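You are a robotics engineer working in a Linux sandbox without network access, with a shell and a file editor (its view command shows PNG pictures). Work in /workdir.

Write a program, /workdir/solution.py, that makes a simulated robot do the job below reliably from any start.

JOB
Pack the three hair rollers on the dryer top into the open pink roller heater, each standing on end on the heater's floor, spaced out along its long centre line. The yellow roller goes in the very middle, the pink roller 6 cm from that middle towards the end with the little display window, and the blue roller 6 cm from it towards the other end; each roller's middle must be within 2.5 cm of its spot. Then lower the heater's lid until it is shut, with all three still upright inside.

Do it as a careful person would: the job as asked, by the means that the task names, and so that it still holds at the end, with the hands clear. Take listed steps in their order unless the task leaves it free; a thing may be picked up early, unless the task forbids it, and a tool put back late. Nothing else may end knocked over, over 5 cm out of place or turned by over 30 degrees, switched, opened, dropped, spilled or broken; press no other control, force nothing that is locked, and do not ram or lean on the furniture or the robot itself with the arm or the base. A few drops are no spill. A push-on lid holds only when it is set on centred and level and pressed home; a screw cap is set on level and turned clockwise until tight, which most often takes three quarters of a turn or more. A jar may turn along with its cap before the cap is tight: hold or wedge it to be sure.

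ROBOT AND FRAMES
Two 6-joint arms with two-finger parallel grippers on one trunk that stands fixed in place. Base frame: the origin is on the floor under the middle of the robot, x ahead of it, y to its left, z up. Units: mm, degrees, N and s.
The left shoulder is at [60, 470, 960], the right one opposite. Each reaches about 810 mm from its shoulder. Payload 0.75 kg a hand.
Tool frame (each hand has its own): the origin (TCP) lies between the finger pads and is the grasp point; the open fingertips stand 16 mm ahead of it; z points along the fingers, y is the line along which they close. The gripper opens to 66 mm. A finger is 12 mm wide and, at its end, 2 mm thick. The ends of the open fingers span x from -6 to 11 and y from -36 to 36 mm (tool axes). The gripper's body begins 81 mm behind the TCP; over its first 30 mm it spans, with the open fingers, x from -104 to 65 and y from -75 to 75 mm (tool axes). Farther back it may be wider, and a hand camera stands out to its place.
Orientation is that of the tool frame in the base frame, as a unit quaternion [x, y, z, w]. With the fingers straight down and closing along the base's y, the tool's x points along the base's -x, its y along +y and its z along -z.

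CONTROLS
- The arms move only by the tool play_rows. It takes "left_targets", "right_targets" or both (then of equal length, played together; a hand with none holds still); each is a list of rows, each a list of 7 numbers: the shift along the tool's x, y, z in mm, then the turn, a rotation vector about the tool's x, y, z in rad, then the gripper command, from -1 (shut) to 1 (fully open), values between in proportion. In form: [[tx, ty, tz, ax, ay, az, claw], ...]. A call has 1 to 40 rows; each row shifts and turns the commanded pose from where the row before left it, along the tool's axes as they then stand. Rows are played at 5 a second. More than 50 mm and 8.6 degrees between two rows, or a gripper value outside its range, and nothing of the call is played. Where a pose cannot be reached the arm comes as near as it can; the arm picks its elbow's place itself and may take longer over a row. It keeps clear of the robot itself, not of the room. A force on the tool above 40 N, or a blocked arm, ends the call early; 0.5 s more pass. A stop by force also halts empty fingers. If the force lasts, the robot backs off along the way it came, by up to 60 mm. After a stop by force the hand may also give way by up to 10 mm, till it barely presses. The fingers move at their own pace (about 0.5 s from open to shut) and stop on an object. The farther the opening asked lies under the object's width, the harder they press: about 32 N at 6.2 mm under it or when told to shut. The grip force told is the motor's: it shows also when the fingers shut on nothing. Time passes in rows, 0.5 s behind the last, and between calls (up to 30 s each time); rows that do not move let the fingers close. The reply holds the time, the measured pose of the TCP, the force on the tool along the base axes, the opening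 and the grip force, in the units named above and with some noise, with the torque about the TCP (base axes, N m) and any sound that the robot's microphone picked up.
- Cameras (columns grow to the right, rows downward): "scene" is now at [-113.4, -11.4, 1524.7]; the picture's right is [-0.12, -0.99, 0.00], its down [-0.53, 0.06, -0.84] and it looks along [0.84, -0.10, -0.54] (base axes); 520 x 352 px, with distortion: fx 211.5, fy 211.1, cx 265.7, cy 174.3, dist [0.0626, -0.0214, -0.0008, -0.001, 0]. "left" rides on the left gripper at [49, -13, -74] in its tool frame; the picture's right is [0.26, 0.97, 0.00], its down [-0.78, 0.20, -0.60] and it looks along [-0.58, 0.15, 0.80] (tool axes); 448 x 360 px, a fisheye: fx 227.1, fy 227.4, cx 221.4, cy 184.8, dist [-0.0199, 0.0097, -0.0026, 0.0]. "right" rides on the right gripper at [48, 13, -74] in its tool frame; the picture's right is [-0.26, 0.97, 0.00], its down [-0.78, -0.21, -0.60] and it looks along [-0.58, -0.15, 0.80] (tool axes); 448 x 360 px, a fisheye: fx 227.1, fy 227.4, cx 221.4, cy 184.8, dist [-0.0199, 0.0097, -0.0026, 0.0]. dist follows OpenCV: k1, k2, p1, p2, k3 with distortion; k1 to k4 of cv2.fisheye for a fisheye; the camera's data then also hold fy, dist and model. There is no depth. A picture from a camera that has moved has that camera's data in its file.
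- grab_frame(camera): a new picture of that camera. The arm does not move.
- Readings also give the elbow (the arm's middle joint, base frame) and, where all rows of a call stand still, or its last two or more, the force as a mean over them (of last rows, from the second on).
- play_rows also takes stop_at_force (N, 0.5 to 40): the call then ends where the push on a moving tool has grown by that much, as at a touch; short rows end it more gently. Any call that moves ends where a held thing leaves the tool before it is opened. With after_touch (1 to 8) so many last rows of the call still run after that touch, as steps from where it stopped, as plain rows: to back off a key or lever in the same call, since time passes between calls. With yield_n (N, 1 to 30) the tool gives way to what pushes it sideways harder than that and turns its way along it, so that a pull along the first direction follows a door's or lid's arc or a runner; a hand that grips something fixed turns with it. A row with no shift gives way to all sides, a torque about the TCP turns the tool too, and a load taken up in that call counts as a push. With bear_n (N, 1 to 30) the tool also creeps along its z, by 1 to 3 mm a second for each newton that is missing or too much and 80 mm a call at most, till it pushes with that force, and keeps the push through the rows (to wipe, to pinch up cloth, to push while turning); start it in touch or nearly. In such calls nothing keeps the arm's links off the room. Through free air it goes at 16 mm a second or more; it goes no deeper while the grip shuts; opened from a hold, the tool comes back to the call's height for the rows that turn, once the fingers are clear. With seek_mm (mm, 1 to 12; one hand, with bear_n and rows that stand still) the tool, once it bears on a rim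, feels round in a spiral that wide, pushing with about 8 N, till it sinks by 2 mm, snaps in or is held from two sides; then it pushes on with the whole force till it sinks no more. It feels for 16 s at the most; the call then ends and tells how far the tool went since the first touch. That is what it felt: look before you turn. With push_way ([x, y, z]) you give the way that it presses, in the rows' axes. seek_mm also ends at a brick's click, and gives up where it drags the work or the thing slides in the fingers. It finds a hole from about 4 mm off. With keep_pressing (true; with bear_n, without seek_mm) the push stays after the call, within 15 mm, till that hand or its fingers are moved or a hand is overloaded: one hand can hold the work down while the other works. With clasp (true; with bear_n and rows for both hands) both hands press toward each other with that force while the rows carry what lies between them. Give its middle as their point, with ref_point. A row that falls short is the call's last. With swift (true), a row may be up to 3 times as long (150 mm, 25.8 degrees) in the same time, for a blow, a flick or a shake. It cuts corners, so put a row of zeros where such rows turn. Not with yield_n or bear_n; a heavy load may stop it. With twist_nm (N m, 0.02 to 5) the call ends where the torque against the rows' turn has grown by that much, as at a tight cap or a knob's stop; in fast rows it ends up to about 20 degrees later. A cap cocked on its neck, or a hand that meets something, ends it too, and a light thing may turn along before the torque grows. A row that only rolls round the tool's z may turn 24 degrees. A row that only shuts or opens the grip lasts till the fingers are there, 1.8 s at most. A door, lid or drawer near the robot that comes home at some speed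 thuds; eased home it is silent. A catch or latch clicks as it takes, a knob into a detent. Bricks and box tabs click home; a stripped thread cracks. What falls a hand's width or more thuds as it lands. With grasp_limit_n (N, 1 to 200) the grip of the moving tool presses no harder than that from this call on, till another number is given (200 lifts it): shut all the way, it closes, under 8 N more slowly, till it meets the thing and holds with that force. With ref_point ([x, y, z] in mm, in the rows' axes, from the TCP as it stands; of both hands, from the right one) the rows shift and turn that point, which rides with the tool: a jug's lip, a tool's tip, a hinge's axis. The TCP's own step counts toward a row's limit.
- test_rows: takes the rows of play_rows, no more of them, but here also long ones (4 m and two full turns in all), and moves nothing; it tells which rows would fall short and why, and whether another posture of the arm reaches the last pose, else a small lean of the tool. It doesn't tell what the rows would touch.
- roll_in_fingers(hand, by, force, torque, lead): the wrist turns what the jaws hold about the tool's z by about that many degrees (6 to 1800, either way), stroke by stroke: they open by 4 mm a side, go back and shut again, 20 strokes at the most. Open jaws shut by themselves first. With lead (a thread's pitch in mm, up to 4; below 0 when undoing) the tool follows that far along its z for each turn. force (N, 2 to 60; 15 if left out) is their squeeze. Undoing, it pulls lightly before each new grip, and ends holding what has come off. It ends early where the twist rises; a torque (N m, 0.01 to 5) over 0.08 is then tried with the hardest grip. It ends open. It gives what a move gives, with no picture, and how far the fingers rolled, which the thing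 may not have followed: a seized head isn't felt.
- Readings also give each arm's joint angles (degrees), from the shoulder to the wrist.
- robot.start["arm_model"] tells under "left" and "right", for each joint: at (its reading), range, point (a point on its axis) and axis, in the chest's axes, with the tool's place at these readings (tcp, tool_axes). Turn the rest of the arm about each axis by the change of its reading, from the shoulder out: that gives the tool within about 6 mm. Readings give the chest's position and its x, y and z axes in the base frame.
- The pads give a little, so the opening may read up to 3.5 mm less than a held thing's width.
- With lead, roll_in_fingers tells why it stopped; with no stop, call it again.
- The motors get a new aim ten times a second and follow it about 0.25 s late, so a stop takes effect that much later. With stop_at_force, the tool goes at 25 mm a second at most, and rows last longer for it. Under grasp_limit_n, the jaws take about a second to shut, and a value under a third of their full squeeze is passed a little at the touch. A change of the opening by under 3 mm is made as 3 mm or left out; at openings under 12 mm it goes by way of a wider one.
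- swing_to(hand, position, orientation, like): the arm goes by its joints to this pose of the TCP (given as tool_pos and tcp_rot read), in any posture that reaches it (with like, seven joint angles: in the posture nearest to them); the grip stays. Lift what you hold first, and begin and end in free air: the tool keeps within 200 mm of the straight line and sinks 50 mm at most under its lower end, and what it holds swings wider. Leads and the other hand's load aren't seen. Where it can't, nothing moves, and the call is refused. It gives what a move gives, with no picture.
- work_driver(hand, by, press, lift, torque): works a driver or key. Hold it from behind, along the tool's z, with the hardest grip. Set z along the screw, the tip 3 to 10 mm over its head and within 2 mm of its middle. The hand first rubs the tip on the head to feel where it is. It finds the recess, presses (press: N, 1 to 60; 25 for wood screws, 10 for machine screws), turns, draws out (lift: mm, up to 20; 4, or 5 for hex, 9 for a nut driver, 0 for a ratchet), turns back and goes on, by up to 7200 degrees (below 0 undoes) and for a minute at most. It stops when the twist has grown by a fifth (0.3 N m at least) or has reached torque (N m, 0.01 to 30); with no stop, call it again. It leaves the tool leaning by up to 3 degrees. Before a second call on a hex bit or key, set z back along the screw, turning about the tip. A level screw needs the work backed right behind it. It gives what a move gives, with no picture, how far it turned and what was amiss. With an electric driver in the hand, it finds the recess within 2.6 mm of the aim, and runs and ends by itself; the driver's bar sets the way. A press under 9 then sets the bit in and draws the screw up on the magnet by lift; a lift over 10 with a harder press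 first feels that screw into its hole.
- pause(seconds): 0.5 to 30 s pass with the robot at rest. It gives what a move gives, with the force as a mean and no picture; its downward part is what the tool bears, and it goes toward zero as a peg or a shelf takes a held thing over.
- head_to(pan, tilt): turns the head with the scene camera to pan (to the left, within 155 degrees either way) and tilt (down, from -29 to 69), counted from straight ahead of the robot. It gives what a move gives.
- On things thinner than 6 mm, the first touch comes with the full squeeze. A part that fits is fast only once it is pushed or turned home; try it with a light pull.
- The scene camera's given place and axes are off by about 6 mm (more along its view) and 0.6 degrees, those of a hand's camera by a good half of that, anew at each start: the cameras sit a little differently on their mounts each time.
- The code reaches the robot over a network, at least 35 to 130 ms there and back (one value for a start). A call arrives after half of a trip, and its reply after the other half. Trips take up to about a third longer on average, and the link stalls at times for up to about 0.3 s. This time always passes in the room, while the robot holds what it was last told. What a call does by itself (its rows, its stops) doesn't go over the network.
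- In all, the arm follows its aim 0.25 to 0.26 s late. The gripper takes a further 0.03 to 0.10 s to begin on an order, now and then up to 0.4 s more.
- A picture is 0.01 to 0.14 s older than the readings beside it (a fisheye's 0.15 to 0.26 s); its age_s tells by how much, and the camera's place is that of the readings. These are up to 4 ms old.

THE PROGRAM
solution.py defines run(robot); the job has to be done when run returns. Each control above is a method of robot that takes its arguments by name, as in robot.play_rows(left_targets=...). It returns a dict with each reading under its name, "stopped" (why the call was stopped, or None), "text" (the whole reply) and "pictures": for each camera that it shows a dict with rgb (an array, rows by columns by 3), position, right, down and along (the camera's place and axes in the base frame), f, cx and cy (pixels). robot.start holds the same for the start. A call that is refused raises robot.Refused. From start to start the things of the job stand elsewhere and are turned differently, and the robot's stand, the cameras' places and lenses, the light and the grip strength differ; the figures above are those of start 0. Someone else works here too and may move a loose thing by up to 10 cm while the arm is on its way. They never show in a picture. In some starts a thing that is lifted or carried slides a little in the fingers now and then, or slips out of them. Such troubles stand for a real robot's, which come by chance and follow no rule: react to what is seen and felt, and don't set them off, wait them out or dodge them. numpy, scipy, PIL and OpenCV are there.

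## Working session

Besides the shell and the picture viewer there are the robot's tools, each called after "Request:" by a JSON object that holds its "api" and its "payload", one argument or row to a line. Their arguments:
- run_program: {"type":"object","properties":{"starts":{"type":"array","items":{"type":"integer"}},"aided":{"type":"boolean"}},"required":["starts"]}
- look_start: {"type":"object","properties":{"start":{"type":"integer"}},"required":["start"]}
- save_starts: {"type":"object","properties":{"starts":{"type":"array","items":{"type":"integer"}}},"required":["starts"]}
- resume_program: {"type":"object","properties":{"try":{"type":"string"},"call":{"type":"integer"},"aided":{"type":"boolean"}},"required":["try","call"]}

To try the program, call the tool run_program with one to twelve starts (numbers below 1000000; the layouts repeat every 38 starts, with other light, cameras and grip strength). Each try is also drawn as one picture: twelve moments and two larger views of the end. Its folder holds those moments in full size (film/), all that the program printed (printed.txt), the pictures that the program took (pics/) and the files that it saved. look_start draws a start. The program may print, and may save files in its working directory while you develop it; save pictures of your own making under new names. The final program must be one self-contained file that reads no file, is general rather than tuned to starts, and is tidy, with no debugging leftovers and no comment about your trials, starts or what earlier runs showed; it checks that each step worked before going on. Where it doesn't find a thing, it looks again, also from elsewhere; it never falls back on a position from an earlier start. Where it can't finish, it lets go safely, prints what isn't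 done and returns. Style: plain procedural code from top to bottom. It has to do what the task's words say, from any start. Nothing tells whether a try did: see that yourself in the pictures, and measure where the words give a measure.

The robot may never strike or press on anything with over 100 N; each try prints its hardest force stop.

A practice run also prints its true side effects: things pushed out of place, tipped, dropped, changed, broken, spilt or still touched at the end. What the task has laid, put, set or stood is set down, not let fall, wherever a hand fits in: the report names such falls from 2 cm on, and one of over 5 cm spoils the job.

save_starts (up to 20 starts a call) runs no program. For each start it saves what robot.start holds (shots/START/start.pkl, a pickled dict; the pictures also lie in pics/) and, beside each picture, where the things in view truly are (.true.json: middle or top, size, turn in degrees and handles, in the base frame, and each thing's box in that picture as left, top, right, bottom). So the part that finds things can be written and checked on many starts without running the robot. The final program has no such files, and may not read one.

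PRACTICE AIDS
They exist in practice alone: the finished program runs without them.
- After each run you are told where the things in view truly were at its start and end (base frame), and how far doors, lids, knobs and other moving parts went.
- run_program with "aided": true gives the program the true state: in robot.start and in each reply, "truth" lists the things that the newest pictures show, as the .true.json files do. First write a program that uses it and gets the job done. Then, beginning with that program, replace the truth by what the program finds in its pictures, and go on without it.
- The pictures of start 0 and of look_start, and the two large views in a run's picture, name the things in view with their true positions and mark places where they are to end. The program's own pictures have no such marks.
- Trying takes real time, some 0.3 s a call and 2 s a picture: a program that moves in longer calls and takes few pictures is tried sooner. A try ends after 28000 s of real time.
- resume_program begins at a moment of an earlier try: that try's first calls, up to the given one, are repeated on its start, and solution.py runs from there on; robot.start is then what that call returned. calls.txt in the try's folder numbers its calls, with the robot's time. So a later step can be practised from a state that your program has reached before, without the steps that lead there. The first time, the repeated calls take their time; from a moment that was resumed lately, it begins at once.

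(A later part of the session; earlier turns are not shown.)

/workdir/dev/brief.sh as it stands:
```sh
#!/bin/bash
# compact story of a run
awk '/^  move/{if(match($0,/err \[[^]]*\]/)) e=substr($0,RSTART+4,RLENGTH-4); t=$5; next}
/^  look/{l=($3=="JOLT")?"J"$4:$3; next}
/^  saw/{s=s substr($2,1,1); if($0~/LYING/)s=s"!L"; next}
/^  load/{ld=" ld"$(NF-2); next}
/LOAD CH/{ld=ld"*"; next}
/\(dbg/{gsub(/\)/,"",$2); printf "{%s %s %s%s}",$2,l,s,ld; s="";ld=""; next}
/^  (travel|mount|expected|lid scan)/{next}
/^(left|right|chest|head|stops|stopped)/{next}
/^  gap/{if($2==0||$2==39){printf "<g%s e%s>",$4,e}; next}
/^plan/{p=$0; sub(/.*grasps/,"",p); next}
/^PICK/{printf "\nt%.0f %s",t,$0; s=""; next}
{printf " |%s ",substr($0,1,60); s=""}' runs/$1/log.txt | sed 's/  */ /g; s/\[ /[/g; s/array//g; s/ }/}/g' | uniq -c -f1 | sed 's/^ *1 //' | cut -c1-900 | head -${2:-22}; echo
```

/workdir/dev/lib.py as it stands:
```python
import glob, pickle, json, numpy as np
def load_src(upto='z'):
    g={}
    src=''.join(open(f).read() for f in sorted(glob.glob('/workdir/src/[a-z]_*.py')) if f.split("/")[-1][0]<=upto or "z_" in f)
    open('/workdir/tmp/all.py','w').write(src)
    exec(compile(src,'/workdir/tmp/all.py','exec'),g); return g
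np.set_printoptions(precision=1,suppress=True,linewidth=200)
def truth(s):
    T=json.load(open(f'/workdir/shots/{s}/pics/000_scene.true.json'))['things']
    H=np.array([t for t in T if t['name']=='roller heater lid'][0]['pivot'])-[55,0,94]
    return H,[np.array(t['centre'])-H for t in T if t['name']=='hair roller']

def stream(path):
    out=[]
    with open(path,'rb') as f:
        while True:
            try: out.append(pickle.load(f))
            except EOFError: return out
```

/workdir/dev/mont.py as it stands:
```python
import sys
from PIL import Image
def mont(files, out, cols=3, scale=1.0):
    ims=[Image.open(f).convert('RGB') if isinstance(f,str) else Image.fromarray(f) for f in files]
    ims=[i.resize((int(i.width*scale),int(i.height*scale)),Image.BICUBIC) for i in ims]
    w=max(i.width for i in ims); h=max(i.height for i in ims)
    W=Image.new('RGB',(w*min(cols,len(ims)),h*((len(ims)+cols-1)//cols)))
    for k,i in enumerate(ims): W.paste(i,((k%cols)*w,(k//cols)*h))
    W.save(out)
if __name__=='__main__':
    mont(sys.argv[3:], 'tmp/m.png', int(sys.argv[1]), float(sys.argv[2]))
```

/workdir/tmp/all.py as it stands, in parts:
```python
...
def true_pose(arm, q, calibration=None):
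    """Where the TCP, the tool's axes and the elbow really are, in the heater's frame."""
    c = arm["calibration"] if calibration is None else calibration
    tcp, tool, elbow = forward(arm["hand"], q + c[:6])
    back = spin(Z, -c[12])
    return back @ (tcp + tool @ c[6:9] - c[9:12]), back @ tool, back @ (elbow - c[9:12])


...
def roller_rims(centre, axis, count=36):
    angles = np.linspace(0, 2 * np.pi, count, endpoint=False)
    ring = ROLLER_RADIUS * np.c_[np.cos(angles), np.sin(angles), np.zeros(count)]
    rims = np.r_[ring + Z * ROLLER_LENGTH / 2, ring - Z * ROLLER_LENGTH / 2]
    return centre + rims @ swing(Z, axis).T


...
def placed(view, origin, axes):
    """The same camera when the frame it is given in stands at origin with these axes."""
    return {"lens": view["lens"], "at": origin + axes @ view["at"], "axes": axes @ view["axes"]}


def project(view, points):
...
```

Request:
{"api": "run_program", "payload": {
  "starts": [70,40,42,43,44,46,49,50,51,53,54,55]
}}

```text
start 70: the program ran to its end; ended at 319 s after 121 calls; force stops 0; side effects: none; picture: runs/016_start70/film.png
truly, at the start (base frame, mm): hair roller middle [447.0, 50.0, 945.0], turned 76.0 degrees; hair roller middle [449.0, -308.0, 945.0], turned 90.0 degrees; roller heater lid middle [606.0, -110.0, 1067.0], turned to 100.0 degrees (shut 0.0, open 100.0); roller heater start button middle [464.0, -185.0, 955.0], slid to -0.0 (shut 0.0, open 3.0); washer lid middle [620.0, 602.0, 910.0], turned to -0.0 degrees (shut 0.0, open 100.0)
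truly, at the end (base frame, mm): hair roller middle [550.0, -57.0, 961.0], turned 46.0 degrees; roller heater lid middle [536.0, -110.0, 1010.0], turned to -0.0 degrees (shut 0.0, open 100.0); roller heater start button middle [464.0, -185.0, 955.0], slid to -0.0 (shut 0.0, open 3.0); washer lid middle [620.0, 602.0, 910.0], turned to -0.0 degrees (shut 0.0, open 100.0)
truly, parts that move: roller heater lid turns from 0 (shut) to 100 (open) degrees: 100 at the start, -0 to 100 on the way, -0 at the end; roller heater start button slides from 0 (shut) to 3 (open) mm: -0 at the start, -0 to -0 on the way, -0 at the end; washer lid turns from 0 (shut) to 100 (open) degrees: -0 at the start, -0 to -0 on the way, -0 at the end; dryer lint screen slides from 0 (shut) to 200 (open) mm: -0 at the start, -0 to -0 on the way, -0 at the end; dryer heat dial turns from 0 (shut) to 110 (open) degrees: 110 at the start, 110 to 110 on the way, 110 at the end; dryer start button slides from 0 (shut) to 3 (open) mm: -0 at the start, -0 to -0 on the way, -0 at the end; dryer cycle dial turns from 0 (shut) to 240 (open) degrees: 0 at the start, 0 to 0 on the way, 0 at the end
Done: the rollers are packed and the lid is shut.

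start 40: the program ran to its end; ended at 289 s after 116 calls; force stops 0; side effects: none; picture: runs/016_start40/film.png
truly, at the start (base frame, mm): hair roller middle [521.0, 118.0, 945.0], turned 87.0 degrees; hair roller middle [634.0, -236.0, 945.0], turned 65.0 degrees; hair roller middle [553.0, -300.0, 945.0], turned 4.0 degrees; roller heater lid middle [606.0, -110.0, 1067.0], turned to 100.0 degrees (shut 0.0, open 100.0); roller heater start button middle [464.0, -185.0, 955.0], slid to -0.0 (shut 0.0, open 3.0); washer lid middle [620.0, 602.0, 910.0], turned to -0.0 degrees (shut 0.0, open 100.0)
truly, at the end (base frame, mm): hair roller middle [547.0, -57.0, 961.0], turned 42.0 degrees; roller heater lid middle [536.0, -110.0, 1010.0], turned to -0.0 degrees (shut 0.0, open 100.0); roller heater start button middle [464.0, -185.0, 955.0], slid to -0.0 (shut 0.0, open 3.0); washer lid middle [620.0, 602.0, 910.0], turned to -0.0 degrees (shut 0.0, open 100.0)
truly, parts that move: roller heater lid turns from 0 (shut) to 100 (open) degrees: 100 at the start, -0 to 100 on the way, -0 at the end; roller heater start button slides from 0 (shut) to 3 (open) mm: -0 at the start, -0 to -0 on the way, -0 at the end; washer lid turns from 0 (shut) to 100 (open) degrees: -0 at the start, -0 to -0 on the way, -0 at the end; dryer cycle dial turns from 0 (shut) to 240 (open) degrees: 0 at the start, 0 to 0 on the way, 0 at the end; washer start button slides from 0 (shut) to 3 (open) mm: -0 at the start, -0 to -0 on the way, -0 at the end; dryer heat dial turns from 0 (shut) to 110 (open) degrees: 110 at the start, 110 to 110 on the way, 110 at the end; dryer lint screen slides from 0 (shut) to 200 (open) mm: -0 at the start, -0 to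 -0 on the way, -0 at the end; dryer start button slides from 0 (shut) to 3 (open) mm: -0 at the start, -0 to -0 on the way, -0 at the end
Done: the rollers are packed and the lid is shut.

start 42: the program ran to its end; ended at 319 s after 122 calls; force stops 0; side effects: none; picture: runs/016_start42/film.png
truly, at the start (base frame, mm): hair roller middle [433.0, 108.0, 945.0], turned -26.0 degrees; hair roller middle [581.0, -253.0, 945.0], turned -7.0 degrees; hair roller middle [462.0, -295.0, 945.0], turned 136.0 degrees; roller heater lid middle [606.0, -110.0, 1067.0], turned to 100.0 degrees (shut 0.0, open 100.0); roller heater start button middle [464.0, -185.0, 955.0], slid to -0.0 (shut 0.0, open 3.0); washer lid middle [620.0, 602.0, 910.0], turned to -0.0 degrees (shut 0.0, open 100.0)
truly, at the end (base frame, mm): hair roller middle [548.0, -57.0, 961.0], turned -73.0 degrees; hair roller middle [525.0, -88.0, 961.0], turned -64.0 degrees; hair roller middle [542.0, -162.0, 961.0], turned 102.0 degrees; roller heater lid middle [536.0, -110.0, 1010.0], turned to -0.0 degrees (shut 0.0, open 100.0); roller heater start button middle [464.0, -185.0, 955.0], slid to -0.0 (shut 0.0, open 3.0); washer lid middle [620.0, 602.0, 910.0], turned to -0.0 degrees (shut 0.0, open 100.0)
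truly, parts that move: roller heater lid turns from 0 (shut) to 100 (open) degrees: 100 at the start, -0 to 100 on the way, -0 at the end; roller heater start button slides from 0 (shut) to 3 (open) mm: -0 at the start, -0 to -0 on the way, -0 at the end; washer lid turns from 0 (shut) to 100 (open) degrees: -0 at the start, -0 to -0 on the way, -0 at the end; dryer heat dial turns from 0 (shut) to 110 (open) degrees: 110 at the start, 110 to 110 on the way, 110 at the end; dryer cycle dial turns from 0 (shut) to 240 (open) degrees: 0 at the start, 0 to 0 on the way, 0 at the end; dryer lint screen slides from 0 (shut) to 200 (open) mm: -0 at the start, -0 to -0 on the way, -0 at the end; dryer start button slides from 0 (shut) to 3 (open) mm: -0 at the start, -0 to -0 on the way, -0 at the end
Done: the rollers are packed and the lid is shut.

start 43: the program ran to its end; ended at 352 s after 140 calls; force stops 0; side effects: none; picture: runs/016_start43/film.png
truly, at the start (base frame, mm): hair roller middle [533.0, 31.0, 945.0], turned -142.0 degrees; hair roller middle [409.0, -277.0, 945.0], turned 173.0 degrees; roller heater lid middle [606.0, -110.0, 1067.0], turned to 100.0 degrees (shut 0.0, open 100.0); roller heater start button middle [464.0, -185.0, 955.0], slid to -0.0 (shut 0.0, open 3.0); washer lid middle [620.0, 602.0, 910.0], turned to -0.0 degrees (shut 0.0, open 100.0)
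truly, at the end (base frame, mm): hair roller middle [547.0, -57.0, 961.0], turned -165.0 degrees; hair roller middle [539.0, -162.0, 961.0], turned 123.0 degrees; roller heater lid middle [536.0, -111.0, 1010.0], turned to -0.0 degrees (shut 0.0, open 100.0); roller heater start button middle [462.0, -185.0, 955.0], slid to -0.0 (shut 0.0, open 3.0); washer lid middle [620.0, 602.0, 910.0], turned to -0.0 degrees (shut 0.0, open 100.0)
truly, parts that move: roller heater lid turns from 0 (shut) to 100 (open) degrees: 100 at the start, -0 to 100 on the way, -0 at the end; roller heater start button slides from 0 (shut) to 3 (open) mm: -0 at the start, -0 to -0 on the way, -0 at the end; washer lid turns from 0 (shut) to 100 (open) degrees: -0 at the start, -0 to -0 on the way, -0 at the end; dryer lint screen slides from 0 (shut) to 200 (open) mm: -0 at the start, -0 to -0 on the way, -0 at the end; dryer heat dial turns from 0 (shut) to 110 (open) degrees: 110 at the start, 110 to 110 on the way, 110 at the end; dryer start button slides from 0 (shut) to 3 (open) mm: -0 at the start, -0 to -0 on the way, -0 at the end; dryer cycle dial turns from 0 (shut) to 240 (open) degrees: 0 at the start, 0 to 0 on the way, 0 at the end; dryer door turns from 0 (shut) to 88 (open) degrees: -0 at the start, -0 to -0 on the way, -0 at the end
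Done: the rollers are packed and the lid is shut.

start 44: the program ran to its end; ended at 385 s after 142 calls; force stops 0; side effects: none; picture: runs/016_start44/film.png
truly, at the start (base frame, mm): hair roller middle [526.0, 173.0, 945.0], turned -20.0 degrees; hair roller middle [431.0, -98.0, 945.0], turned -71.0 degrees; roller heater lid middle [556.0, 40.0, 1067.0], turned to 100.0 degrees (shut 0.0, open 100.0); lip balm middle [600.0, 220.0, 948.0], turned -90.0 degrees
truly, at the end (base frame, mm): hair roller middle [492.0, 92.0, 961.0], turned 91.0 degrees; roller heater lid middle [486.0, 40.0, 1010.0], turned to -0.0 degrees (shut 0.0, open 100.0); lip balm middle [600.0, 220.0, 948.0], turned -90.0 degrees
truly, parts that move: roller heater lid turns from 0 (shut) to 100 (open) degrees: 100 at the start, -0 to 100 on the way, -0 at the end; roller heater start button slides from 0 (shut) to 3 (open) mm: -0 at the start, -0 to -0 on the way, -0 at the end; dryer lint screen slides from 0 (shut) to 200 (open) mm: -0 at the start, -0 to -0 on the way, -0 at the end; dryer heat dial turns from 0 (shut) to 110 (open) degrees: 110 at the start, 110 to 110 on the way, 110 at the end; dryer start button slides from 0 (shut) to 3 (open) mm: -0 at the start, -0 to -0 on the way, -0 at the end; dryer cycle dial turns from 0 (shut) to 240 (open) degrees: 0 at the start, 0 to 0 on the way, 0 at the end; dryer door turns from 0 (shut) to 88 (open) degrees: -0 at the start, -0 to -0 on the way, -0 at the end
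Done: the rollers are packed and the lid is shut.

start 46: the program ran to its end; ended at 346 s after 135 calls; force stops 6, the hardest at 40 N; side effects: none; picture: runs/016_start46/film.png
truly, at the start (base frame, mm): hair roller middle [357.0, 166.0, 945.0], turned 136.0 degrees; hair roller middle [589.0, -104.0, 945.0], turned -178.0 degrees; hair roller middle [455.0, -145.0, 945.0], turned 98.0 degrees; roller heater lid middle [556.0, 40.0, 1067.0], turned to 100.0 degrees (shut 0.0, open 100.0); lip balm middle [600.0, 220.0, 948.0], turned -90.0 degrees
truly, at the end (base frame, mm): hair roller middle [492.0, 92.0, 961.0], turned -169.0 degrees; hair roller middle [502.0, 40.0, 961.0], turned 178.0 degrees; hair roller middle [498.0, -15.0, 961.0], turned 131.0 degrees; roller heater lid middle [486.0, 40.0, 1010.0], turned to -0.0 degrees (shut 0.0, open 100.0); roller heater start button middle [414.0, -35.0, 955.0], slid to -0.0 (shut 0.0, open 3.0); lip balm middle [600.0, 220.0, 948.0], turned -90.0 degrees
truly, parts that move: roller heater lid turns from 0 (shut) to 100 (open) degrees: 100 at the start, -0 to 100 on the way, -0 at the end; roller heater start button slides from 0 (shut) to 3 (open) mm: -0 at the start, -0 to -0 on the way, -0 at the end; dryer heat dial turns from 0 (shut) to 110 (open) degrees: 110 at the start, 110 to 110 on the way, 110 at the end; dryer cycle dial turns from 0 (shut) to 240 (open) degrees: 0 at the start, 0 to 0 on the way, 0 at the end; dryer lint screen slides from 0 (shut) to 200 (open) mm: -0 at the start, -0 to -0 on the way, -0 at the end; dryer door turns from 0 (shut) to 88 (open) degrees: -0 at the start, -0 to -0 on the way, -0 at the end; dryer start button slides from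 0 (shut) to 3 (open) mm: -0 at the start, -0 to -0 on the way, -0 at the end; washer start button slides from 0 (shut) to 3 (open) mm: -0 at the start, -0 to -0 on the way, -0 at the end
Done: the rollers are packed and the lid is shut.

start 49: the program ran to its end; ended at 319 s after 119 calls; force stops 0; side effects: none; picture: runs/016_start49/film.png
truly, at the start (base frame, mm): hair roller middle [472.0, 173.0, 945.0], turned 170.0 degrees; hair roller middle [572.0, -126.0, 945.0], turned -79.0 degrees; hair roller middle [397.0, -106.0, 945.0], turned -86.0 degrees; roller heater lid middle [556.0, 40.0, 1067.0], turned to 100.0 degrees (shut 0.0, open 100.0); lip balm middle [600.0, 220.0, 948.0], turned -90.0 degrees
truly, at the end (base frame, mm): hair roller middle [492.0, 92.0, 961.0], turned -98.0 degrees; roller heater lid middle [486.0, 40.0, 1010.0], turned to -0.0 degrees (shut 0.0, open 100.0); roller heater start button middle [414.0, -35.0, 955.0], slid to -0.0 (shut 0.0, open 3.0); lip balm middle [600.0, 220.0, 948.0], turned -90.0 degrees
truly, parts that move: roller heater lid turns from 0 (shut) to 100 (open) degrees: 100 at the start, -0 to 100 on the way, -0 at the end; roller heater start button slides from 0 (shut) to 3 (open) mm: -0 at the start, -0 to -0 on the way, -0 at the end; dryer cycle dial turns from 0 (shut) to 240 (open) degrees: 0 at the start, 0 to 0 on the way, 0 at the end; dryer heat dial turns from 0 (shut) to 110 (open) degrees: 110 at the start, 110 to 110 on the way, 110 at the end; dryer lint screen slides from 0 (shut) to 200 (open) mm: -0 at the start, -0 to -0 on the way, -0 at the end; dryer door turns from 0 (shut) to 88 (open) degrees: -0 at the start, -0 to -0 on the way, -0 at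 the end; dryer start button slides from 0 (shut) to 3 (open) mm: -0 at the start, -0 to -0 on the way, -0 at the end
Done: the rollers are packed and the lid is shut.

start 50: the program ran to its end; ended at 326 s after 116 calls; force stops 0; side effects: none; picture: runs/016_start50/film.png
truly, at the start (base frame, mm): hair roller middle [526.0, 220.0, 945.0], turned 9.0 degrees; hair roller middle [597.0, -75.0, 945.0], turned 135.0 degrees; hair roller middle [372.0, -118.0, 945.0], turned -30.0 degrees; roller heater lid middle [556.0, 40.0, 1067.0], turned to 100.0 degrees (shut 0.0, open 100.0); lip balm middle [600.0, 220.0, 948.0], turned -90.0 degrees
truly, at the end (base frame, mm): hair roller middle [493.0, 93.0, 961.0], turned 49.0 degrees; roller heater lid middle [486.0, 40.0, 1010.0], turned to -0.0 degrees (shut 0.0, open 100.0); lip balm middle [600.0, 220.0, 948.0], turned -90.0 degrees
truly, parts that move: roller heater lid turns from 0 (shut) to 100 (open) degrees: 100 at the start, -0 to 100 on the way, -0 at the end; roller heater start button slides from 0 (shut) to 3 (open) mm: -0 at the start, -0 to -0 on the way, -0 at the end; dryer cycle dial turns from 0 (shut) to 240 (open) degrees: 0 at the start, 0 to 0 on the way, 0 at the end; dryer heat dial turns from 0 (shut) to 110 (open) degrees: 110 at the start, 110 to 110 on the way, 110 at the end; washer start button slides from 0 (shut) to 3 (open) mm: -0 at the start, -0 to -0 on the way, -0 at the end; dryer lint screen slides from 0 (shut) to 200 (open) mm: -0 at the start, -0 to -0 on the way, -0 at the end; dryer door turns from 0 (shut) to 88 (open) degrees: -0 at the start, -0 to -0 on the way, -0 at the end; dryer start button slides from 0 (shut) to 3 (open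) mm: -0 at the start, -0 to -0 on the way, -0 at the end
Done: the rollers are packed and the lid is shut.

start 51: the program ran to its end; ended at 235 s after 89 calls; force stops 0; side effects: none; picture: runs/016_start51/film.png
truly, at the start (base frame, mm): hair roller middle [389.0, 35.0, 945.0], turned 24.0 degrees; hair roller middle [614.0, -278.0, 945.0], turned 169.0 degrees; hair roller middle [529.0, -264.0, 945.0], turned -158.0 degrees; roller heater lid middle [606.0, -110.0, 1067.0], turned to 100.0 degrees (shut 0.0, open 100.0); roller heater start button middle [464.0, -185.0, 955.0], slid to -0.0 (shut 0.0, open 3.0); washer lid middle [620.0, 602.0, 910.0], turned to -0.0 degrees (shut 0.0, open 100.0)
truly, at the end (base frame, mm): hair roller middle [547.0, -58.0, 961.0], turned -14.0 degrees; roller heater lid middle [536.0, -110.0, 1010.0], turned to -0.0 degrees (shut 0.0, open 100.0); roller heater start button middle [464.0, -185.0, 955.0], slid to -0.0 (shut 0.0, open 3.0); washer lid middle [620.0, 602.0, 910.0], turned to -0.0 degrees (shut 0.0, open 100.0)
truly, parts that move: roller heater lid turns from 0 (shut) to 100 (open) degrees: 100 at the start, -0 to 100 on the way, -0 at the end; roller heater start button slides from 0 (shut) to 3 (open) mm: -0 at the start, -0 to -0 on the way, -0 at the end; washer lid turns from 0 (shut) to 100 (open) degrees: -0 at the start, -0 to -0 on the way, -0 at the end; dryer heat dial turns from 0 (shut) to 110 (open) degrees: 110 at the start, 110 to 110 on the way, 110 at the end; dryer cycle dial turns from 0 (shut) to 240 (open) degrees: 0 at the start, 0 to 0 on the way, 0 at the end; dryer lint screen slides from 0 (shut) to 200 (open) mm: -0 at the start, -0 to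 -0 on the way, -0 at the end; dryer start button slides from 0 (shut) to 3 (open) mm: -0 at the start, -0 to -0 on the way, -0 at the end
Done: the rollers are packed and the lid is shut.

start 53: the program ran to its end; ended at 229 s after 90 calls; force stops 0; side effects: none; picture: runs/016_start53/film.png
truly, at the start (base frame, mm): hair roller middle [385.0, 102.0, 945.0], turned -77.0 degrees; hair roller middle [659.0, -244.0, 945.0], turned -85.0 degrees; hair roller middle [477.0, -257.0, 945.0], turned -102.0 degrees; roller heater lid middle [606.0, -110.0, 1067.0], turned to 100.0 degrees (shut 0.0, open 100.0); roller heater start button middle [464.0, -185.0, 955.0], slid to -0.0 (shut 0.0, open 3.0); washer lid middle [620.0, 602.0, 910.0], turned to -0.0 degrees (shut 0.0, open 100.0)
truly, at the end (base frame, mm): hair roller middle [542.0, -57.0, 961.0], turned -127.0 degrees; roller heater lid middle [536.0, -110.0, 1010.0], turned to -0.0 degrees (shut 0.0, open 100.0); roller heater start button middle [464.0, -185.0, 955.0], slid to -0.0 (shut 0.0, open 3.0); washer lid middle [620.0, 602.0, 910.0], turned to -0.0 degrees (shut 0.0, open 100.0)
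truly, parts that move: roller heater lid turns from 0 (shut) to 100 (open) degrees: 100 at the start, -0 to 100 on the way, -0 at the end; roller heater start button slides from 0 (shut) to 3 (open) mm: -0 at the start, -0 to -0 on the way, -0 at the end; washer lid turns from 0 (shut) to 100 (open) degrees: -0 at the start, -0 to -0 on the way, -0 at the end; dryer heat dial turns from 0 (shut) to 110 (open) degrees: 110 at the start, 110 to 110 on the way, 110 at the end; dryer cycle dial turns from 0 (shut) to 240 (open) degrees: 0 at the start, 0 to 0 on the way, 0 at the end; dryer lint screen slides from 0 (shut) to 200 (open) mm: -0 at the start, -0 to -0 on the way, -0 at the end
Done: the rollers are packed and the lid is shut.

start 54: the program ran to its end; ended at 386 s after 145 calls; force stops 0; side effects: none; picture: runs/016_start54/film.png
truly, at the start (base frame, mm): hair roller middle [353.0, 175.0, 945.0], turned -28.0 degrees; hair roller middle [537.0, -128.0, 945.0], turned 97.0 degrees; hair roller middle [407.0, -125.0, 945.0], turned 165.0 degrees; roller heater lid middle [556.0, 40.0, 1067.0], turned to 100.0 degrees (shut 0.0, open 100.0); lip balm middle [600.0, 220.0, 948.0], turned -90.0 degrees
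truly, at the end (base frame, mm): hair roller middle [492.0, 93.0, 961.0], turned 30.0 degrees; roller heater lid middle [486.0, 40.0, 1010.0], turned to -0.0 degrees (shut 0.0, open 100.0); lip balm middle [600.0, 220.0, 948.0], turned -90.0 degrees; roller heater start button middle [414.0, -35.0, 955.0], slid to -0.0 (shut 0.0, open 3.0)
truly, parts that move: roller heater lid turns from 0 (shut) to 100 (open) degrees: 100 at the start, -0 to 100 on the way, -0 at the end; roller heater start button slides from 0 (shut) to 3 (open) mm: -0 at the start, -0 to -0 on the way, -0 at the end; dryer heat dial turns from 0 (shut) to 110 (open) degrees: 110 at the start, 110 to 110 on the way, 110 at the end; dryer cycle dial turns from 0 (shut) to 240 (open) degrees: 0 at the start, 0 to 0 on the way, 0 at the end; dryer door turns from 0 (shut) to 88 (open) degrees: -0 at the start, -0 to -0 on the way, -0 at the end; dryer lint screen slides from 0 (shut) to 200 (open) mm: -0 at the start, -0 to -0 on the way, -0 at the end; dryer start button slides from 0 (shut) to 3 (open) mm: -0 at the start, -0 to -0 on the way, -0 at the end
Done: the rollers are packed and the lid is shut.

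start 55: the program ran to its end; ended at 281 s after 110 calls; force stops 0; side effects: none; picture: runs/016_start55/film.png
truly, at the start (base frame, mm): hair roller middle [539.0, 94.0, 945.0], turned -126.0 degrees; hair roller middle [657.0, -308.0, 945.0], turned 65.0 degrees; hair roller middle [505.0, -247.0, 945.0], turned 131.0 degrees; roller heater lid middle [606.0, -110.0, 1067.0], turned to 100.0 degrees (shut 0.0, open 100.0); roller heater start button middle [464.0, -185.0, 955.0], slid to -0.0 (shut 0.0, open 3.0); washer lid middle [620.0, 602.0, 910.0], turned to -0.0 degrees (shut 0.0, open 100.0)
truly, at the end (base frame, mm): hair roller middle [549.0, -58.0, 961.0], turned -177.0 degrees; roller heater lid middle [536.0, -110.0, 1010.0], turned to -0.0 degrees (shut 0.0, open 100.0); roller heater start button middle [464.0, -185.0, 955.0], slid to -0.0 (shut 0.0, open 3.0); washer lid middle [620.0, 602.0, 910.0], turned to -0.0 degrees (shut 0.0, open 100.0)
truly, parts that move: roller heater lid turns from 0 (shut) to 100 (open) degrees: 100 at the start, -0 to 100 on the way, -0 at the end; roller heater start button slides from 0 (shut) to 3 (open) mm: -0 at the start, -0 to -0 on the way, -0 at the end; washer lid turns from 0 (shut) to 100 (open) degrees: -0 at the start, -0 to -0 on the way, -0 at the end; dryer cycle dial turns from 0 (shut) to 240 (open) degrees: 0 at the start, 0 to 0 on the way, 0 at the end; dryer heat dial turns from 0 (shut) to 110 (open) degrees: 110 at the start, 110 to 110 on the way, 110 at the end; washer start button slides from 0 (shut) to 3 (open) mm: -0 at the start, -0 to -0 on the way, -0 at the end; dryer lint screen slides from 0 (shut) to 200 (open) mm: -0 at the start, -0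 to -0 on the way, -0 at the end; dryer start button slides from 0 (shut) to 3 (open) mm: -0 at the start, -0 to -0 on the way, -0 at the end
Done: the rollers are packed and the lid is shut.
```

```bash
cd /workdir; for s in 42 43; do echo "== $s"; bash dev/brief.sh 016_start$s | tail -n +2; done; grep -c "LOAD CH" runs/01[56]_*/log.txt | tr '\n' ' '
```

```text
== 42
t31 PICK pink right 45 [0.4 0.6 -0.7] 50 [-107.9 219. 31.7]{5 41/48 p}{6 0/0 p}<g30.6 e[-0.3 -0.2 0.1]>{7 0/0 ld0.34} |setting 0.2 (([-85., 170., 0.]), 50, 0) {8 37/48 ld0.24}{9 19/38 ld0.25}<g39.5 e[0.7 1.5 2.5]>{10 79/81 p}
t81 PICK pink right 35 [0.4 0.5 -0.8] 50 [-84.7 170. 31.8]{11 74/75 p}{12 42/48 p}<g30.6 e[-0.4 -0.3 -1.2]>{13 36/50 ld0.35} |setting 4.7 (([5., 52., 16.]), 10, 0) {14 69/69 y ld0.46}{15 19/20 ld0.60}<g38.5 e[1.1 1.1 4.2]>{16 86/91 py}
t125 PICK blue right 25 [0.4 0.2 -0.9] 50 [-77.7 -186.3 30.3]{17 98/106 by}{18 71/77 by}<g29.9 e[0.3 -0.4 1. ]>{19 74/85 y ld0.29} |setting 5.8 (([0., -52., 16.]), -10, 0) {20 70/71 py ld0.22}{21 38/40 p ld0.32}<g38.9 e[0.3 -0.3 2.3]>{22 105/105 b}
t164 PICK yellow right 25 [-0.1 0.4 -0.9] 50 [41.9 -142.5 30.1]{23 72/83 y}{24 55/69 py}<g29.5 e[0.2 0.1 1.5]>{25 33/57 p ld0.31*} |setting 6.9 (([5., 0., 16.]), 50, 0) {26 108/108 b ld0.27}{27 77/81 b ld0.19}<g39.5 e[-0.2 0.6 3. ]>{28 125/126 by}{29 124/131 by}{30 128/128 by}{31 134/135 by}{32 146/146 by}{33 139/142 bpy}{34 78/107 y} | LID 7 {35 94/127}<g0.0 e[-0.7 1.2 -2.3]> | pressed, short by 1.7 | LID 1 {36 100/131}

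== 43
t34 PICK pink left 30 [0.2 -0.4 -0.9] 50 [-8.8 141.1 31.8]{6 125/127 bp}{7 129/133 p}<g30.2 e[-1.1 -1.3 0.7]>{8 96/99 b ld0.25} |setting 0.7 (([-85., 170., 0.]), -50, 0) {9 63/64 b ld0.27}{10 59/60 ld0.27}<g39.2 e[0.7 -1.5 2.7]>{11 85/90 bp}
t80 PICK pink right 30 [0.3 0.4 -0.9] 50 [-85.6 168.7 33.7]{12 71/73 p}{13 29/39 p}<g29.7 e[-0.5 0.4 2.4]>{14 53/55 ld0.32} |setting 5.5 (([5., 52., 16.]), 20, 0) {15 65/66 ld0.46}{16 38/39 ld0.47}<g39.5 e[1.3 0.1 3.5]>{17 93/93 p}
t124 PICK blue right 25 [0.4 0.2 -0.9] 50 [-129.9 -173.1 26.5]{18 57/62 b}{19 59/65 b}<g29.4 e[0.8 0.3 0.6]>{20 58/61 ld0.22} |setting 5.3 (([0., -52., 16.]), -20, 0) {21 86/87 p ld0.22}{22 58/60 p ld0.09}<g39.5 e[0.4 -0.6 2.7]>{23 107/108 bp}
t163 PICK yellow right 75 [-0.1 1. -0.3] 37 [91.6 -72. 31.4] |scene [550. -113.5 917.6 0.3] 185 186 {24 J36/101 bpy}
t180 PICK yellow right 75 [-0.1 1. -0.3] 37 [89.6 -69.8 25.9]{25 50/101 y} |scene [549.7 -113.5 917.8 0.3] 185 186 {26 J41/89 bpy}<g29.4 e[0.2 -0.2 0.4]>{27 32/53 ld0.37} |setting -2.2 (([25., -170., 0.]), 90, 0) {28 35/54 ld0.46}{29 35/57 ld0.43}<g39.5 e[0.2 -0.2 2.8]>{30 85/119 y}
t223 PICK yellow right 25 [0.4 0.2 -0.9] 50 [25.6 -166. 31. ]{31 23/30 y}{32 0/0 y}<g30.5 e[1. -1.4 -0.5]>{33 0/0 b ld0.20} |setting 4.9 (([5., 0., 16.]), 50, 0) {34 107/107 b ld0.34}{35 77/80 b ld0.40}<g39.2 e[0.1 1. 2.8]>{36 115/115 by}{37 124/129 by}{38 130/130 bpy}{39 77/109 py} | LID 9 {40 103/133}<g0.3 e[-1. 0.5 -0.8]> | pressed, short by 5.4 | LID 1 {41 106/135}

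runs/015_start0/log.txt:0 runs/015_start10/log.txt:0 runs/015_start23/log.txt:0 runs/015_start3/log.txt:0 runs/015_start32/log.txt:0 runs/015_start47/log.txt:0 runs/016_start40/log.txt:0 runs/016_start42/log.txt:1 runs/016_start43/log.txt:0 runs/016_start44/log.txt:0 runs/016_start46/log.txt:0 runs/016_start49/log.txt:2 runs/016_start50/log.txt:0 runs/016_start51/log.txt:0 runs/016_start53/log.txt:0 runs/016_start54/log.txt:0 runs/016_start55/log.txt:0 runs/016_start70/log.txt:1 
```

```bash
cd /workdir && awk '/PICK yellow/{p=1} p' runs/016_start42/log.txt | grep -v "^  look\|travel\|lid scan" | sed 's/dq \[[^]]*\]//' | cut -c1-150 | head -64; cat dev/show.py; python3 dev/show.py 3 0.55 - 016_start42:25,26,27,28,29,33
```

```text
PICK yellow right 25 [-0.1  0.4 -0.9] 50 [  41.9 -142.5   30.1]
  gap 50 -> 49.9 0.2
  move right 29 t 177.5 at [  50.4 -175.7  130.5] err [ 1.6 -0.7  0.1]  gap 49.9 F [-13.7, -1.9, -2.8]
  saw yellow [  40.8 -144.8   34.8]  +-4.5 
  (dbg 23)
  move right 10 t 182.7 at [  44.3 -158.6   99.8] err [ 0.8 -1.2  8.3]  gap 49.9 F [21.1, 4.1, 7.0]
  move right 3 t 184.2 at [  45.2 -157.8   91.3] err [ 1.7 -0.4 -0.2]  gap 49.9 F [-1.8, -0.2, 4.0]
  saw pink [ 9.7 47.2 49.5]  +-20.1 (kept)
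  saw yellow [  40.7 -144.6   33.9]  +-3.0 
  (dbg 24)
  move right 9 t 188.0 at [  40.8 -143.9   63.1] err [0.2 0.1 1.5]  gap 49.9 F [12.8, 2.9, 2.3]
  gap 0 -> 29.5 19.5
  expected load [12.8  0.  26.2] [-0.4  0.  -0.9] nominal [12.2  0.  24.8]
  move right 8 t 192.6 at [  42.9 -148.    99.7] err [ 1.1  0.8 -8.4]  gap 29.5 F [33.5, 7.6, 7.4]
  load z 71 moved [-0.   1.1 -4.5] tilt 0.6 miss 0.31 share 0.62
  LOAD CHANGED
  saw pink [ 8.8 62.4 47.1]  +-21.9 (kept)
  (dbg 25)
setting 6.9 (array([ 5.,  0., 16.]), 50, 0)
  move right 19 t 198.9 at [ -6.3 -12.2 165.7] err [-1.1  0.2 -2. ]  gap 29.5 F [-20.9, -14.6, -9.8]
  load z 131 moved [-0.4 -0.  -0.8] tilt 0.5 miss 0.27 share 0.62
  saw blue [  0.8 -52.6  48.5]  +-6.8 
  (dbg 26)
  move right 12 t 205.2 at [  4.9  -0.  102.7] err [-0.3  0.3  0.2]  gap 29.5 F [3.7, 1.4, 6.2]
  load z 68 moved [ 0.  -0.4  0. ] tilt 0.3 miss 0.19 share 0.19
  saw blue [  1.2 -52.   46.9]  +-3.6 
  (dbg 27)
  move right 4 t 209.5 at [ 5.4  0.5 88. ] err [0.2 0.9 0.6]  gap 29.5 F [21.1, 14.3, 5.6]
  move right 6 t 211.7 at [ 5.   0.3 81.5] err [-0.2  0.6  3. ]  gap 29.5 F [15.3, 10.9, 5.0]
  gap 39 -> 39.5 0.1
  move right 16 t 217.9 at [-21.5 -31.2 170.7] err [ 0.5  0.9 -2. ]  gap 39.5 F [6.1, 4.6, -3.7]
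  saw blue [  0.8 -52.2  48.5]  +-6.5 (kept)
  saw yellow [ 3.9 -0.7 50.8]  +-9.8 
  (dbg 28)
  move right 7 t 222.0 at [-102.7 -110.5  235.8] err [-0.1  0.2 -1.1]  gap 39.5 F [15.8, 9.2, 10.8]
  saw blue [  0.8 -51.3  46.6]  +-10.2 
  saw yellow [ 7.1  2.5 46.1]  +-12.0 
  (dbg 29)
  gap 66 -> 66.0 0.1
  move right 10 t 228.5 at [-47.3   1.  166.8] err [ 1.2 -0.1  1.2]  gap 66.0 F [-16.1, -16.3, -9.4]
  saw blue [  2.4 -52.5  45.7]  +-7.8 
  saw yellow [ 5.9  0.5 47.6]  +-7.4 
  (dbg 30)
  move right 14 t 233.8 at [-12.3 -60.4 162.3] err [-1.4  1.5 -3.3]  gap 66.0 F [14.3, 9.0, 1.8]
  saw blue [  1.7 -51.3  46.9]  +-7.7 
  saw yellow [ 6.4  1.4 47.9]  +-9.6 (kept)
  (dbg 31)
  move right 13 t 238.7 at [-48.3 -57.5 164.9] err [ 0.2  1.4 -0.7]  gap 66.0 F [16.4, 13.0, 7.6]
  saw blue [  0.5 -52.6  47.6]  +-7.7 
  saw yellow [ 5.1  0.9 48.4]  +-8.0 
  (dbg 32)
  move right 7 t 243.2 at [-179.9  -43.3  166.1] err [-0.9 -0.2  0.5]  gap 66.0 F [8.9, 10.8, 4.7]
  saw blue [  0.7 -52.6  46. ]  +-17.6 (kept)
  saw pink [12.2 56.5 47.2]  +-14.8 
  saw yellow [ 7.   0.7 45.9]  +-13.1 (kept)
  (dbg 33)
  gap 36 -> 36.0 0.0
  move right 30 t 253.6 at [  71.5 -159.8  181.7] err [0.8 0.9 1.6]  gap 36.0 F [-12.3, -0.2, 1.6]
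  saw yellow [ 6.1 -0.9 49.7]  +-14.4 (kept)
  (dbg 34)
  move right 11 t 259.6 at [  71.1 -100.8  179.1] err [ 0.4  0.9 -1. ]  gap 36.0 F [-26.2, -3.9, -2.3]
  gap 13 -> 13.8 0.1
  move right 62 t 275.4 at [ -30.8 -101.9  107.8] err [ 0.6 -0.2 -0.4]  gap 13.8 F [2.8, -0.2, 4.0]
  move right 17 t 279.8 at [ -29.9 -159.5  111.4] err [ 0.6  1.2 -1.3]  gap 13.8 F [9.1, 1.6, -6.5]
import sys; sys.path.insert(0,'/workdir/dev')
from mont import mont; import cv2
# show.py cols scale crop run:n,n,n ...
cols,scale,crop=int(sys.argv[1]),float(sys.argv[2]),sys.argv[3]; ims=[]
for a in sys.argv[4:]:
    run,ns=a.split(':')
    for n in ns.split(','):
        im=cv2.imread(f'/workdir/runs/{run}/dbg_{int(n):02d}.jpg')[...,::-1].copy()
        if crop=='c': im=im[0:440,230:670].copy()
        cv2.putText(im,n,(8,30),0,1,(255,255,0),2); ims.append(im)
mont(ims,'/workdir/tmp/m.png',cols,scale)
```

View /workdir/tmp/m.png

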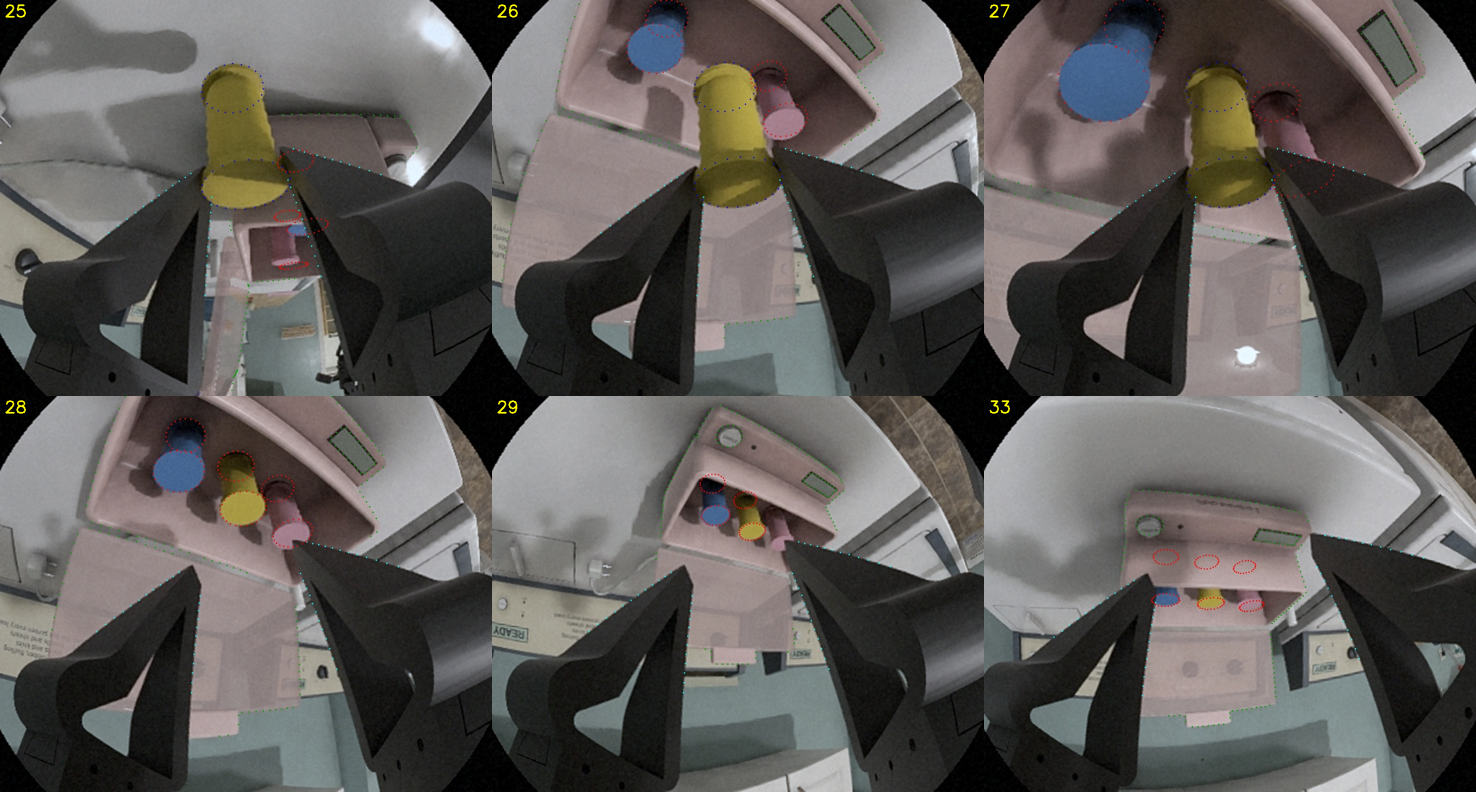

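```bash
cd /workdir && ls runs/016_start42/film runs/016_start42/pics | tr '\n' ' ' | cut -c1-900; tail -22 runs/016_start42/calls.txt | cut -c1-110; python3 dev/show.py 3 0.55 - 016_start42:34,35,36
```

```text
runs/016_start42/film: 00_0s.png 01_21s.png 02_44s.png 03_67s.png 04_87s.png 05_109s.png 06_125s.png 07_148s.png 08_183s.png 09_218s.png 10_270s.png 11_319s.png  runs/016_start42/pics: 000_left.json 000_left.png 000_right.json 000_right.png 000_scene.json 000_scene.png 001_scene.json 001_scene.png 004_right.json 004_right.png 006_right.json 006_right.png 011_left.json 011_left.png 013_left.json 013_left.png 020_right.json 020_right.png 023_right.json 023_right.png 028_right.json 028_right.png 031_right.json 031_right.png 033_right.json 033_right.png 040_right.json 040_right.png 044_right.json 044_right.png 046_right.json 046_right.png 051_right.json 051_right.png 054_right.json 054_right.png 061_right.json 061_right.png 070_right.json 070_right.png 074_right.json 074_right.png 076_right.json 076_right.png 081_right.json 081_right.png 084_right.json 084_right.png 086_right.json 086_right.
101 243.2 s play_rows
102 243.3 s grab_frame
103 246.0 s play_rows
104 253.6 s play_rows
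105 253.7 s grab_frame
106 259.6 s play_rows
107 261.4 s play_rows
108 270.0 s play_rows
109 275.4 s play_rows
110 279.8 s play_rows
111 282.0 s play_rows
112 283.6 s play_rows
113 283.6 s grab_frame
114 287.8 s play_rows
115 292.8 s play_rows
116 295.6 s play_rows
117 302.0 s play_rows
118 304.5 s play_rows
119 306.8 s play_rows
120 313.1 s play_rows
121 313.1 s grab_frame
122 319.2 s play_rows
```

View /workdir/tmp/m.png

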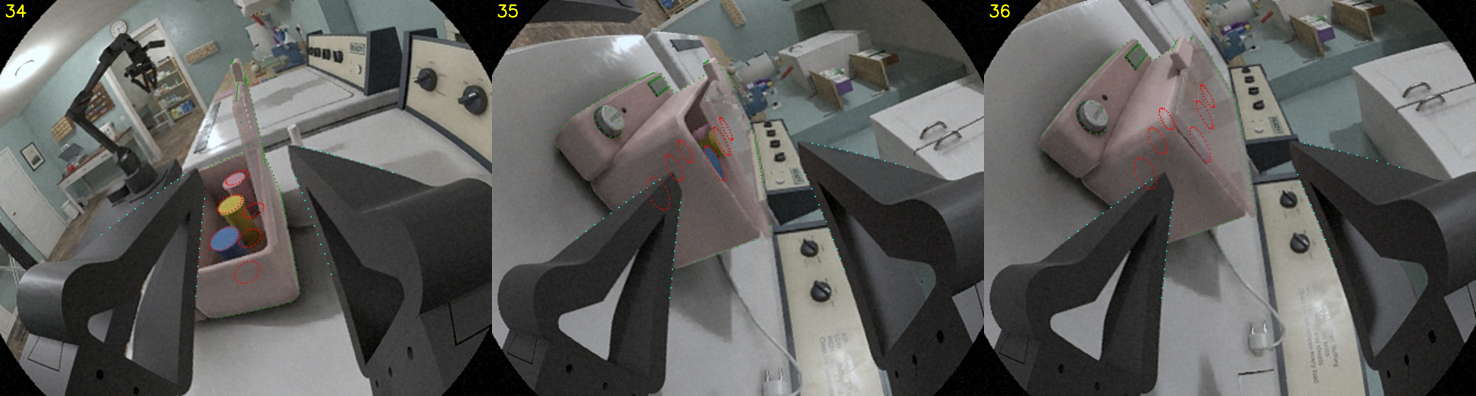

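View /workdir/runs/016_start42/film.png

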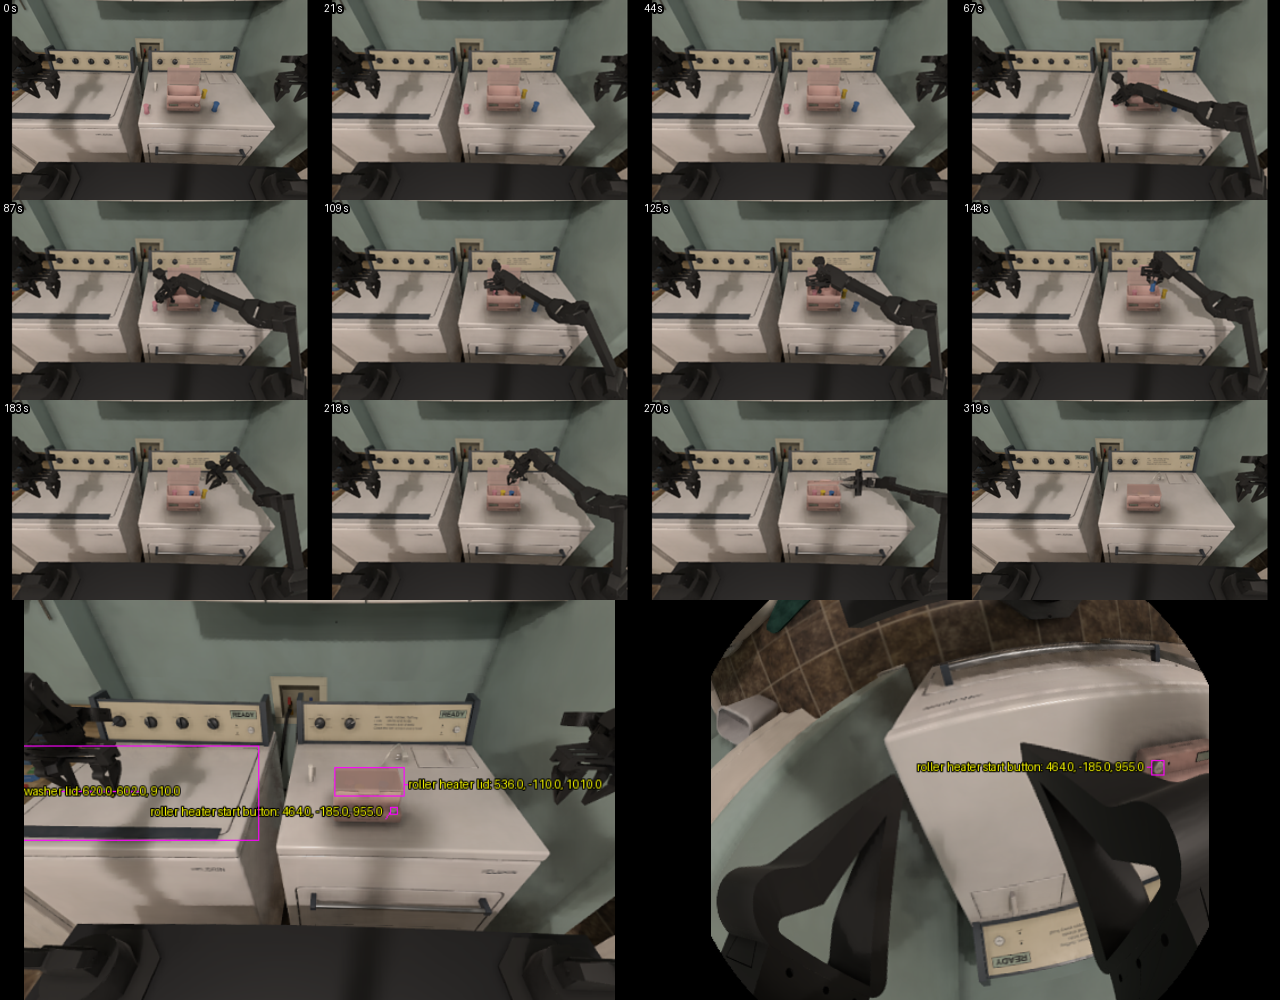

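```bash
cd /workdir && cat > dev/t26.py <<'E'
import sys; sys.path.insert(0,'dev')
from lib import *; g=load_src('f'); globals().update(g)
L={l[0]:l for l in stream('runs/016_start42/looks.pkl')}
n,arm,rollers,camera,lid=L[35]; cal=L[36][1]['calibration']
v=placed(camera,*true_pose(arm,arm['q'],cal)[:2]); im=cv2.resize(camera['lens']['rgb'],None,fx=6,fy=6,interpolation=cv2.INTER_CUBIC)
im=(255*(im/255.)**.6).astype(np.uint8)
for c,col in (((5,0,46),(0,255,0)),((-15,22,46),(255,0,0))):
    for u in project(v,roller_rims(np.array(c,float),Z,24)): cv2.circle(im,tuple(((u+.5)*6).astype(int).tolist()),1,col,-1)
a=im[55*6:135*6,155*6:235*6]
F=[cv2.imread('runs/016_start42/film/'+f)[...,::-1] for f in ('09_218s.png','10_270s.png')]; h,w=F[0].shape[:2]; print(h,w)
F=[cv2.resize(f[int(h*.32):int(h*.6),int(w*.485):int(w*.675)],(480,480),interpolation=cv2.INTER_CUBIC) for f in F]
cv2.imwrite('tmp/m.png',np.hstack([a]+F)[...,::-1])
E
python3 dev/t26.py
```

```text
400 640
```

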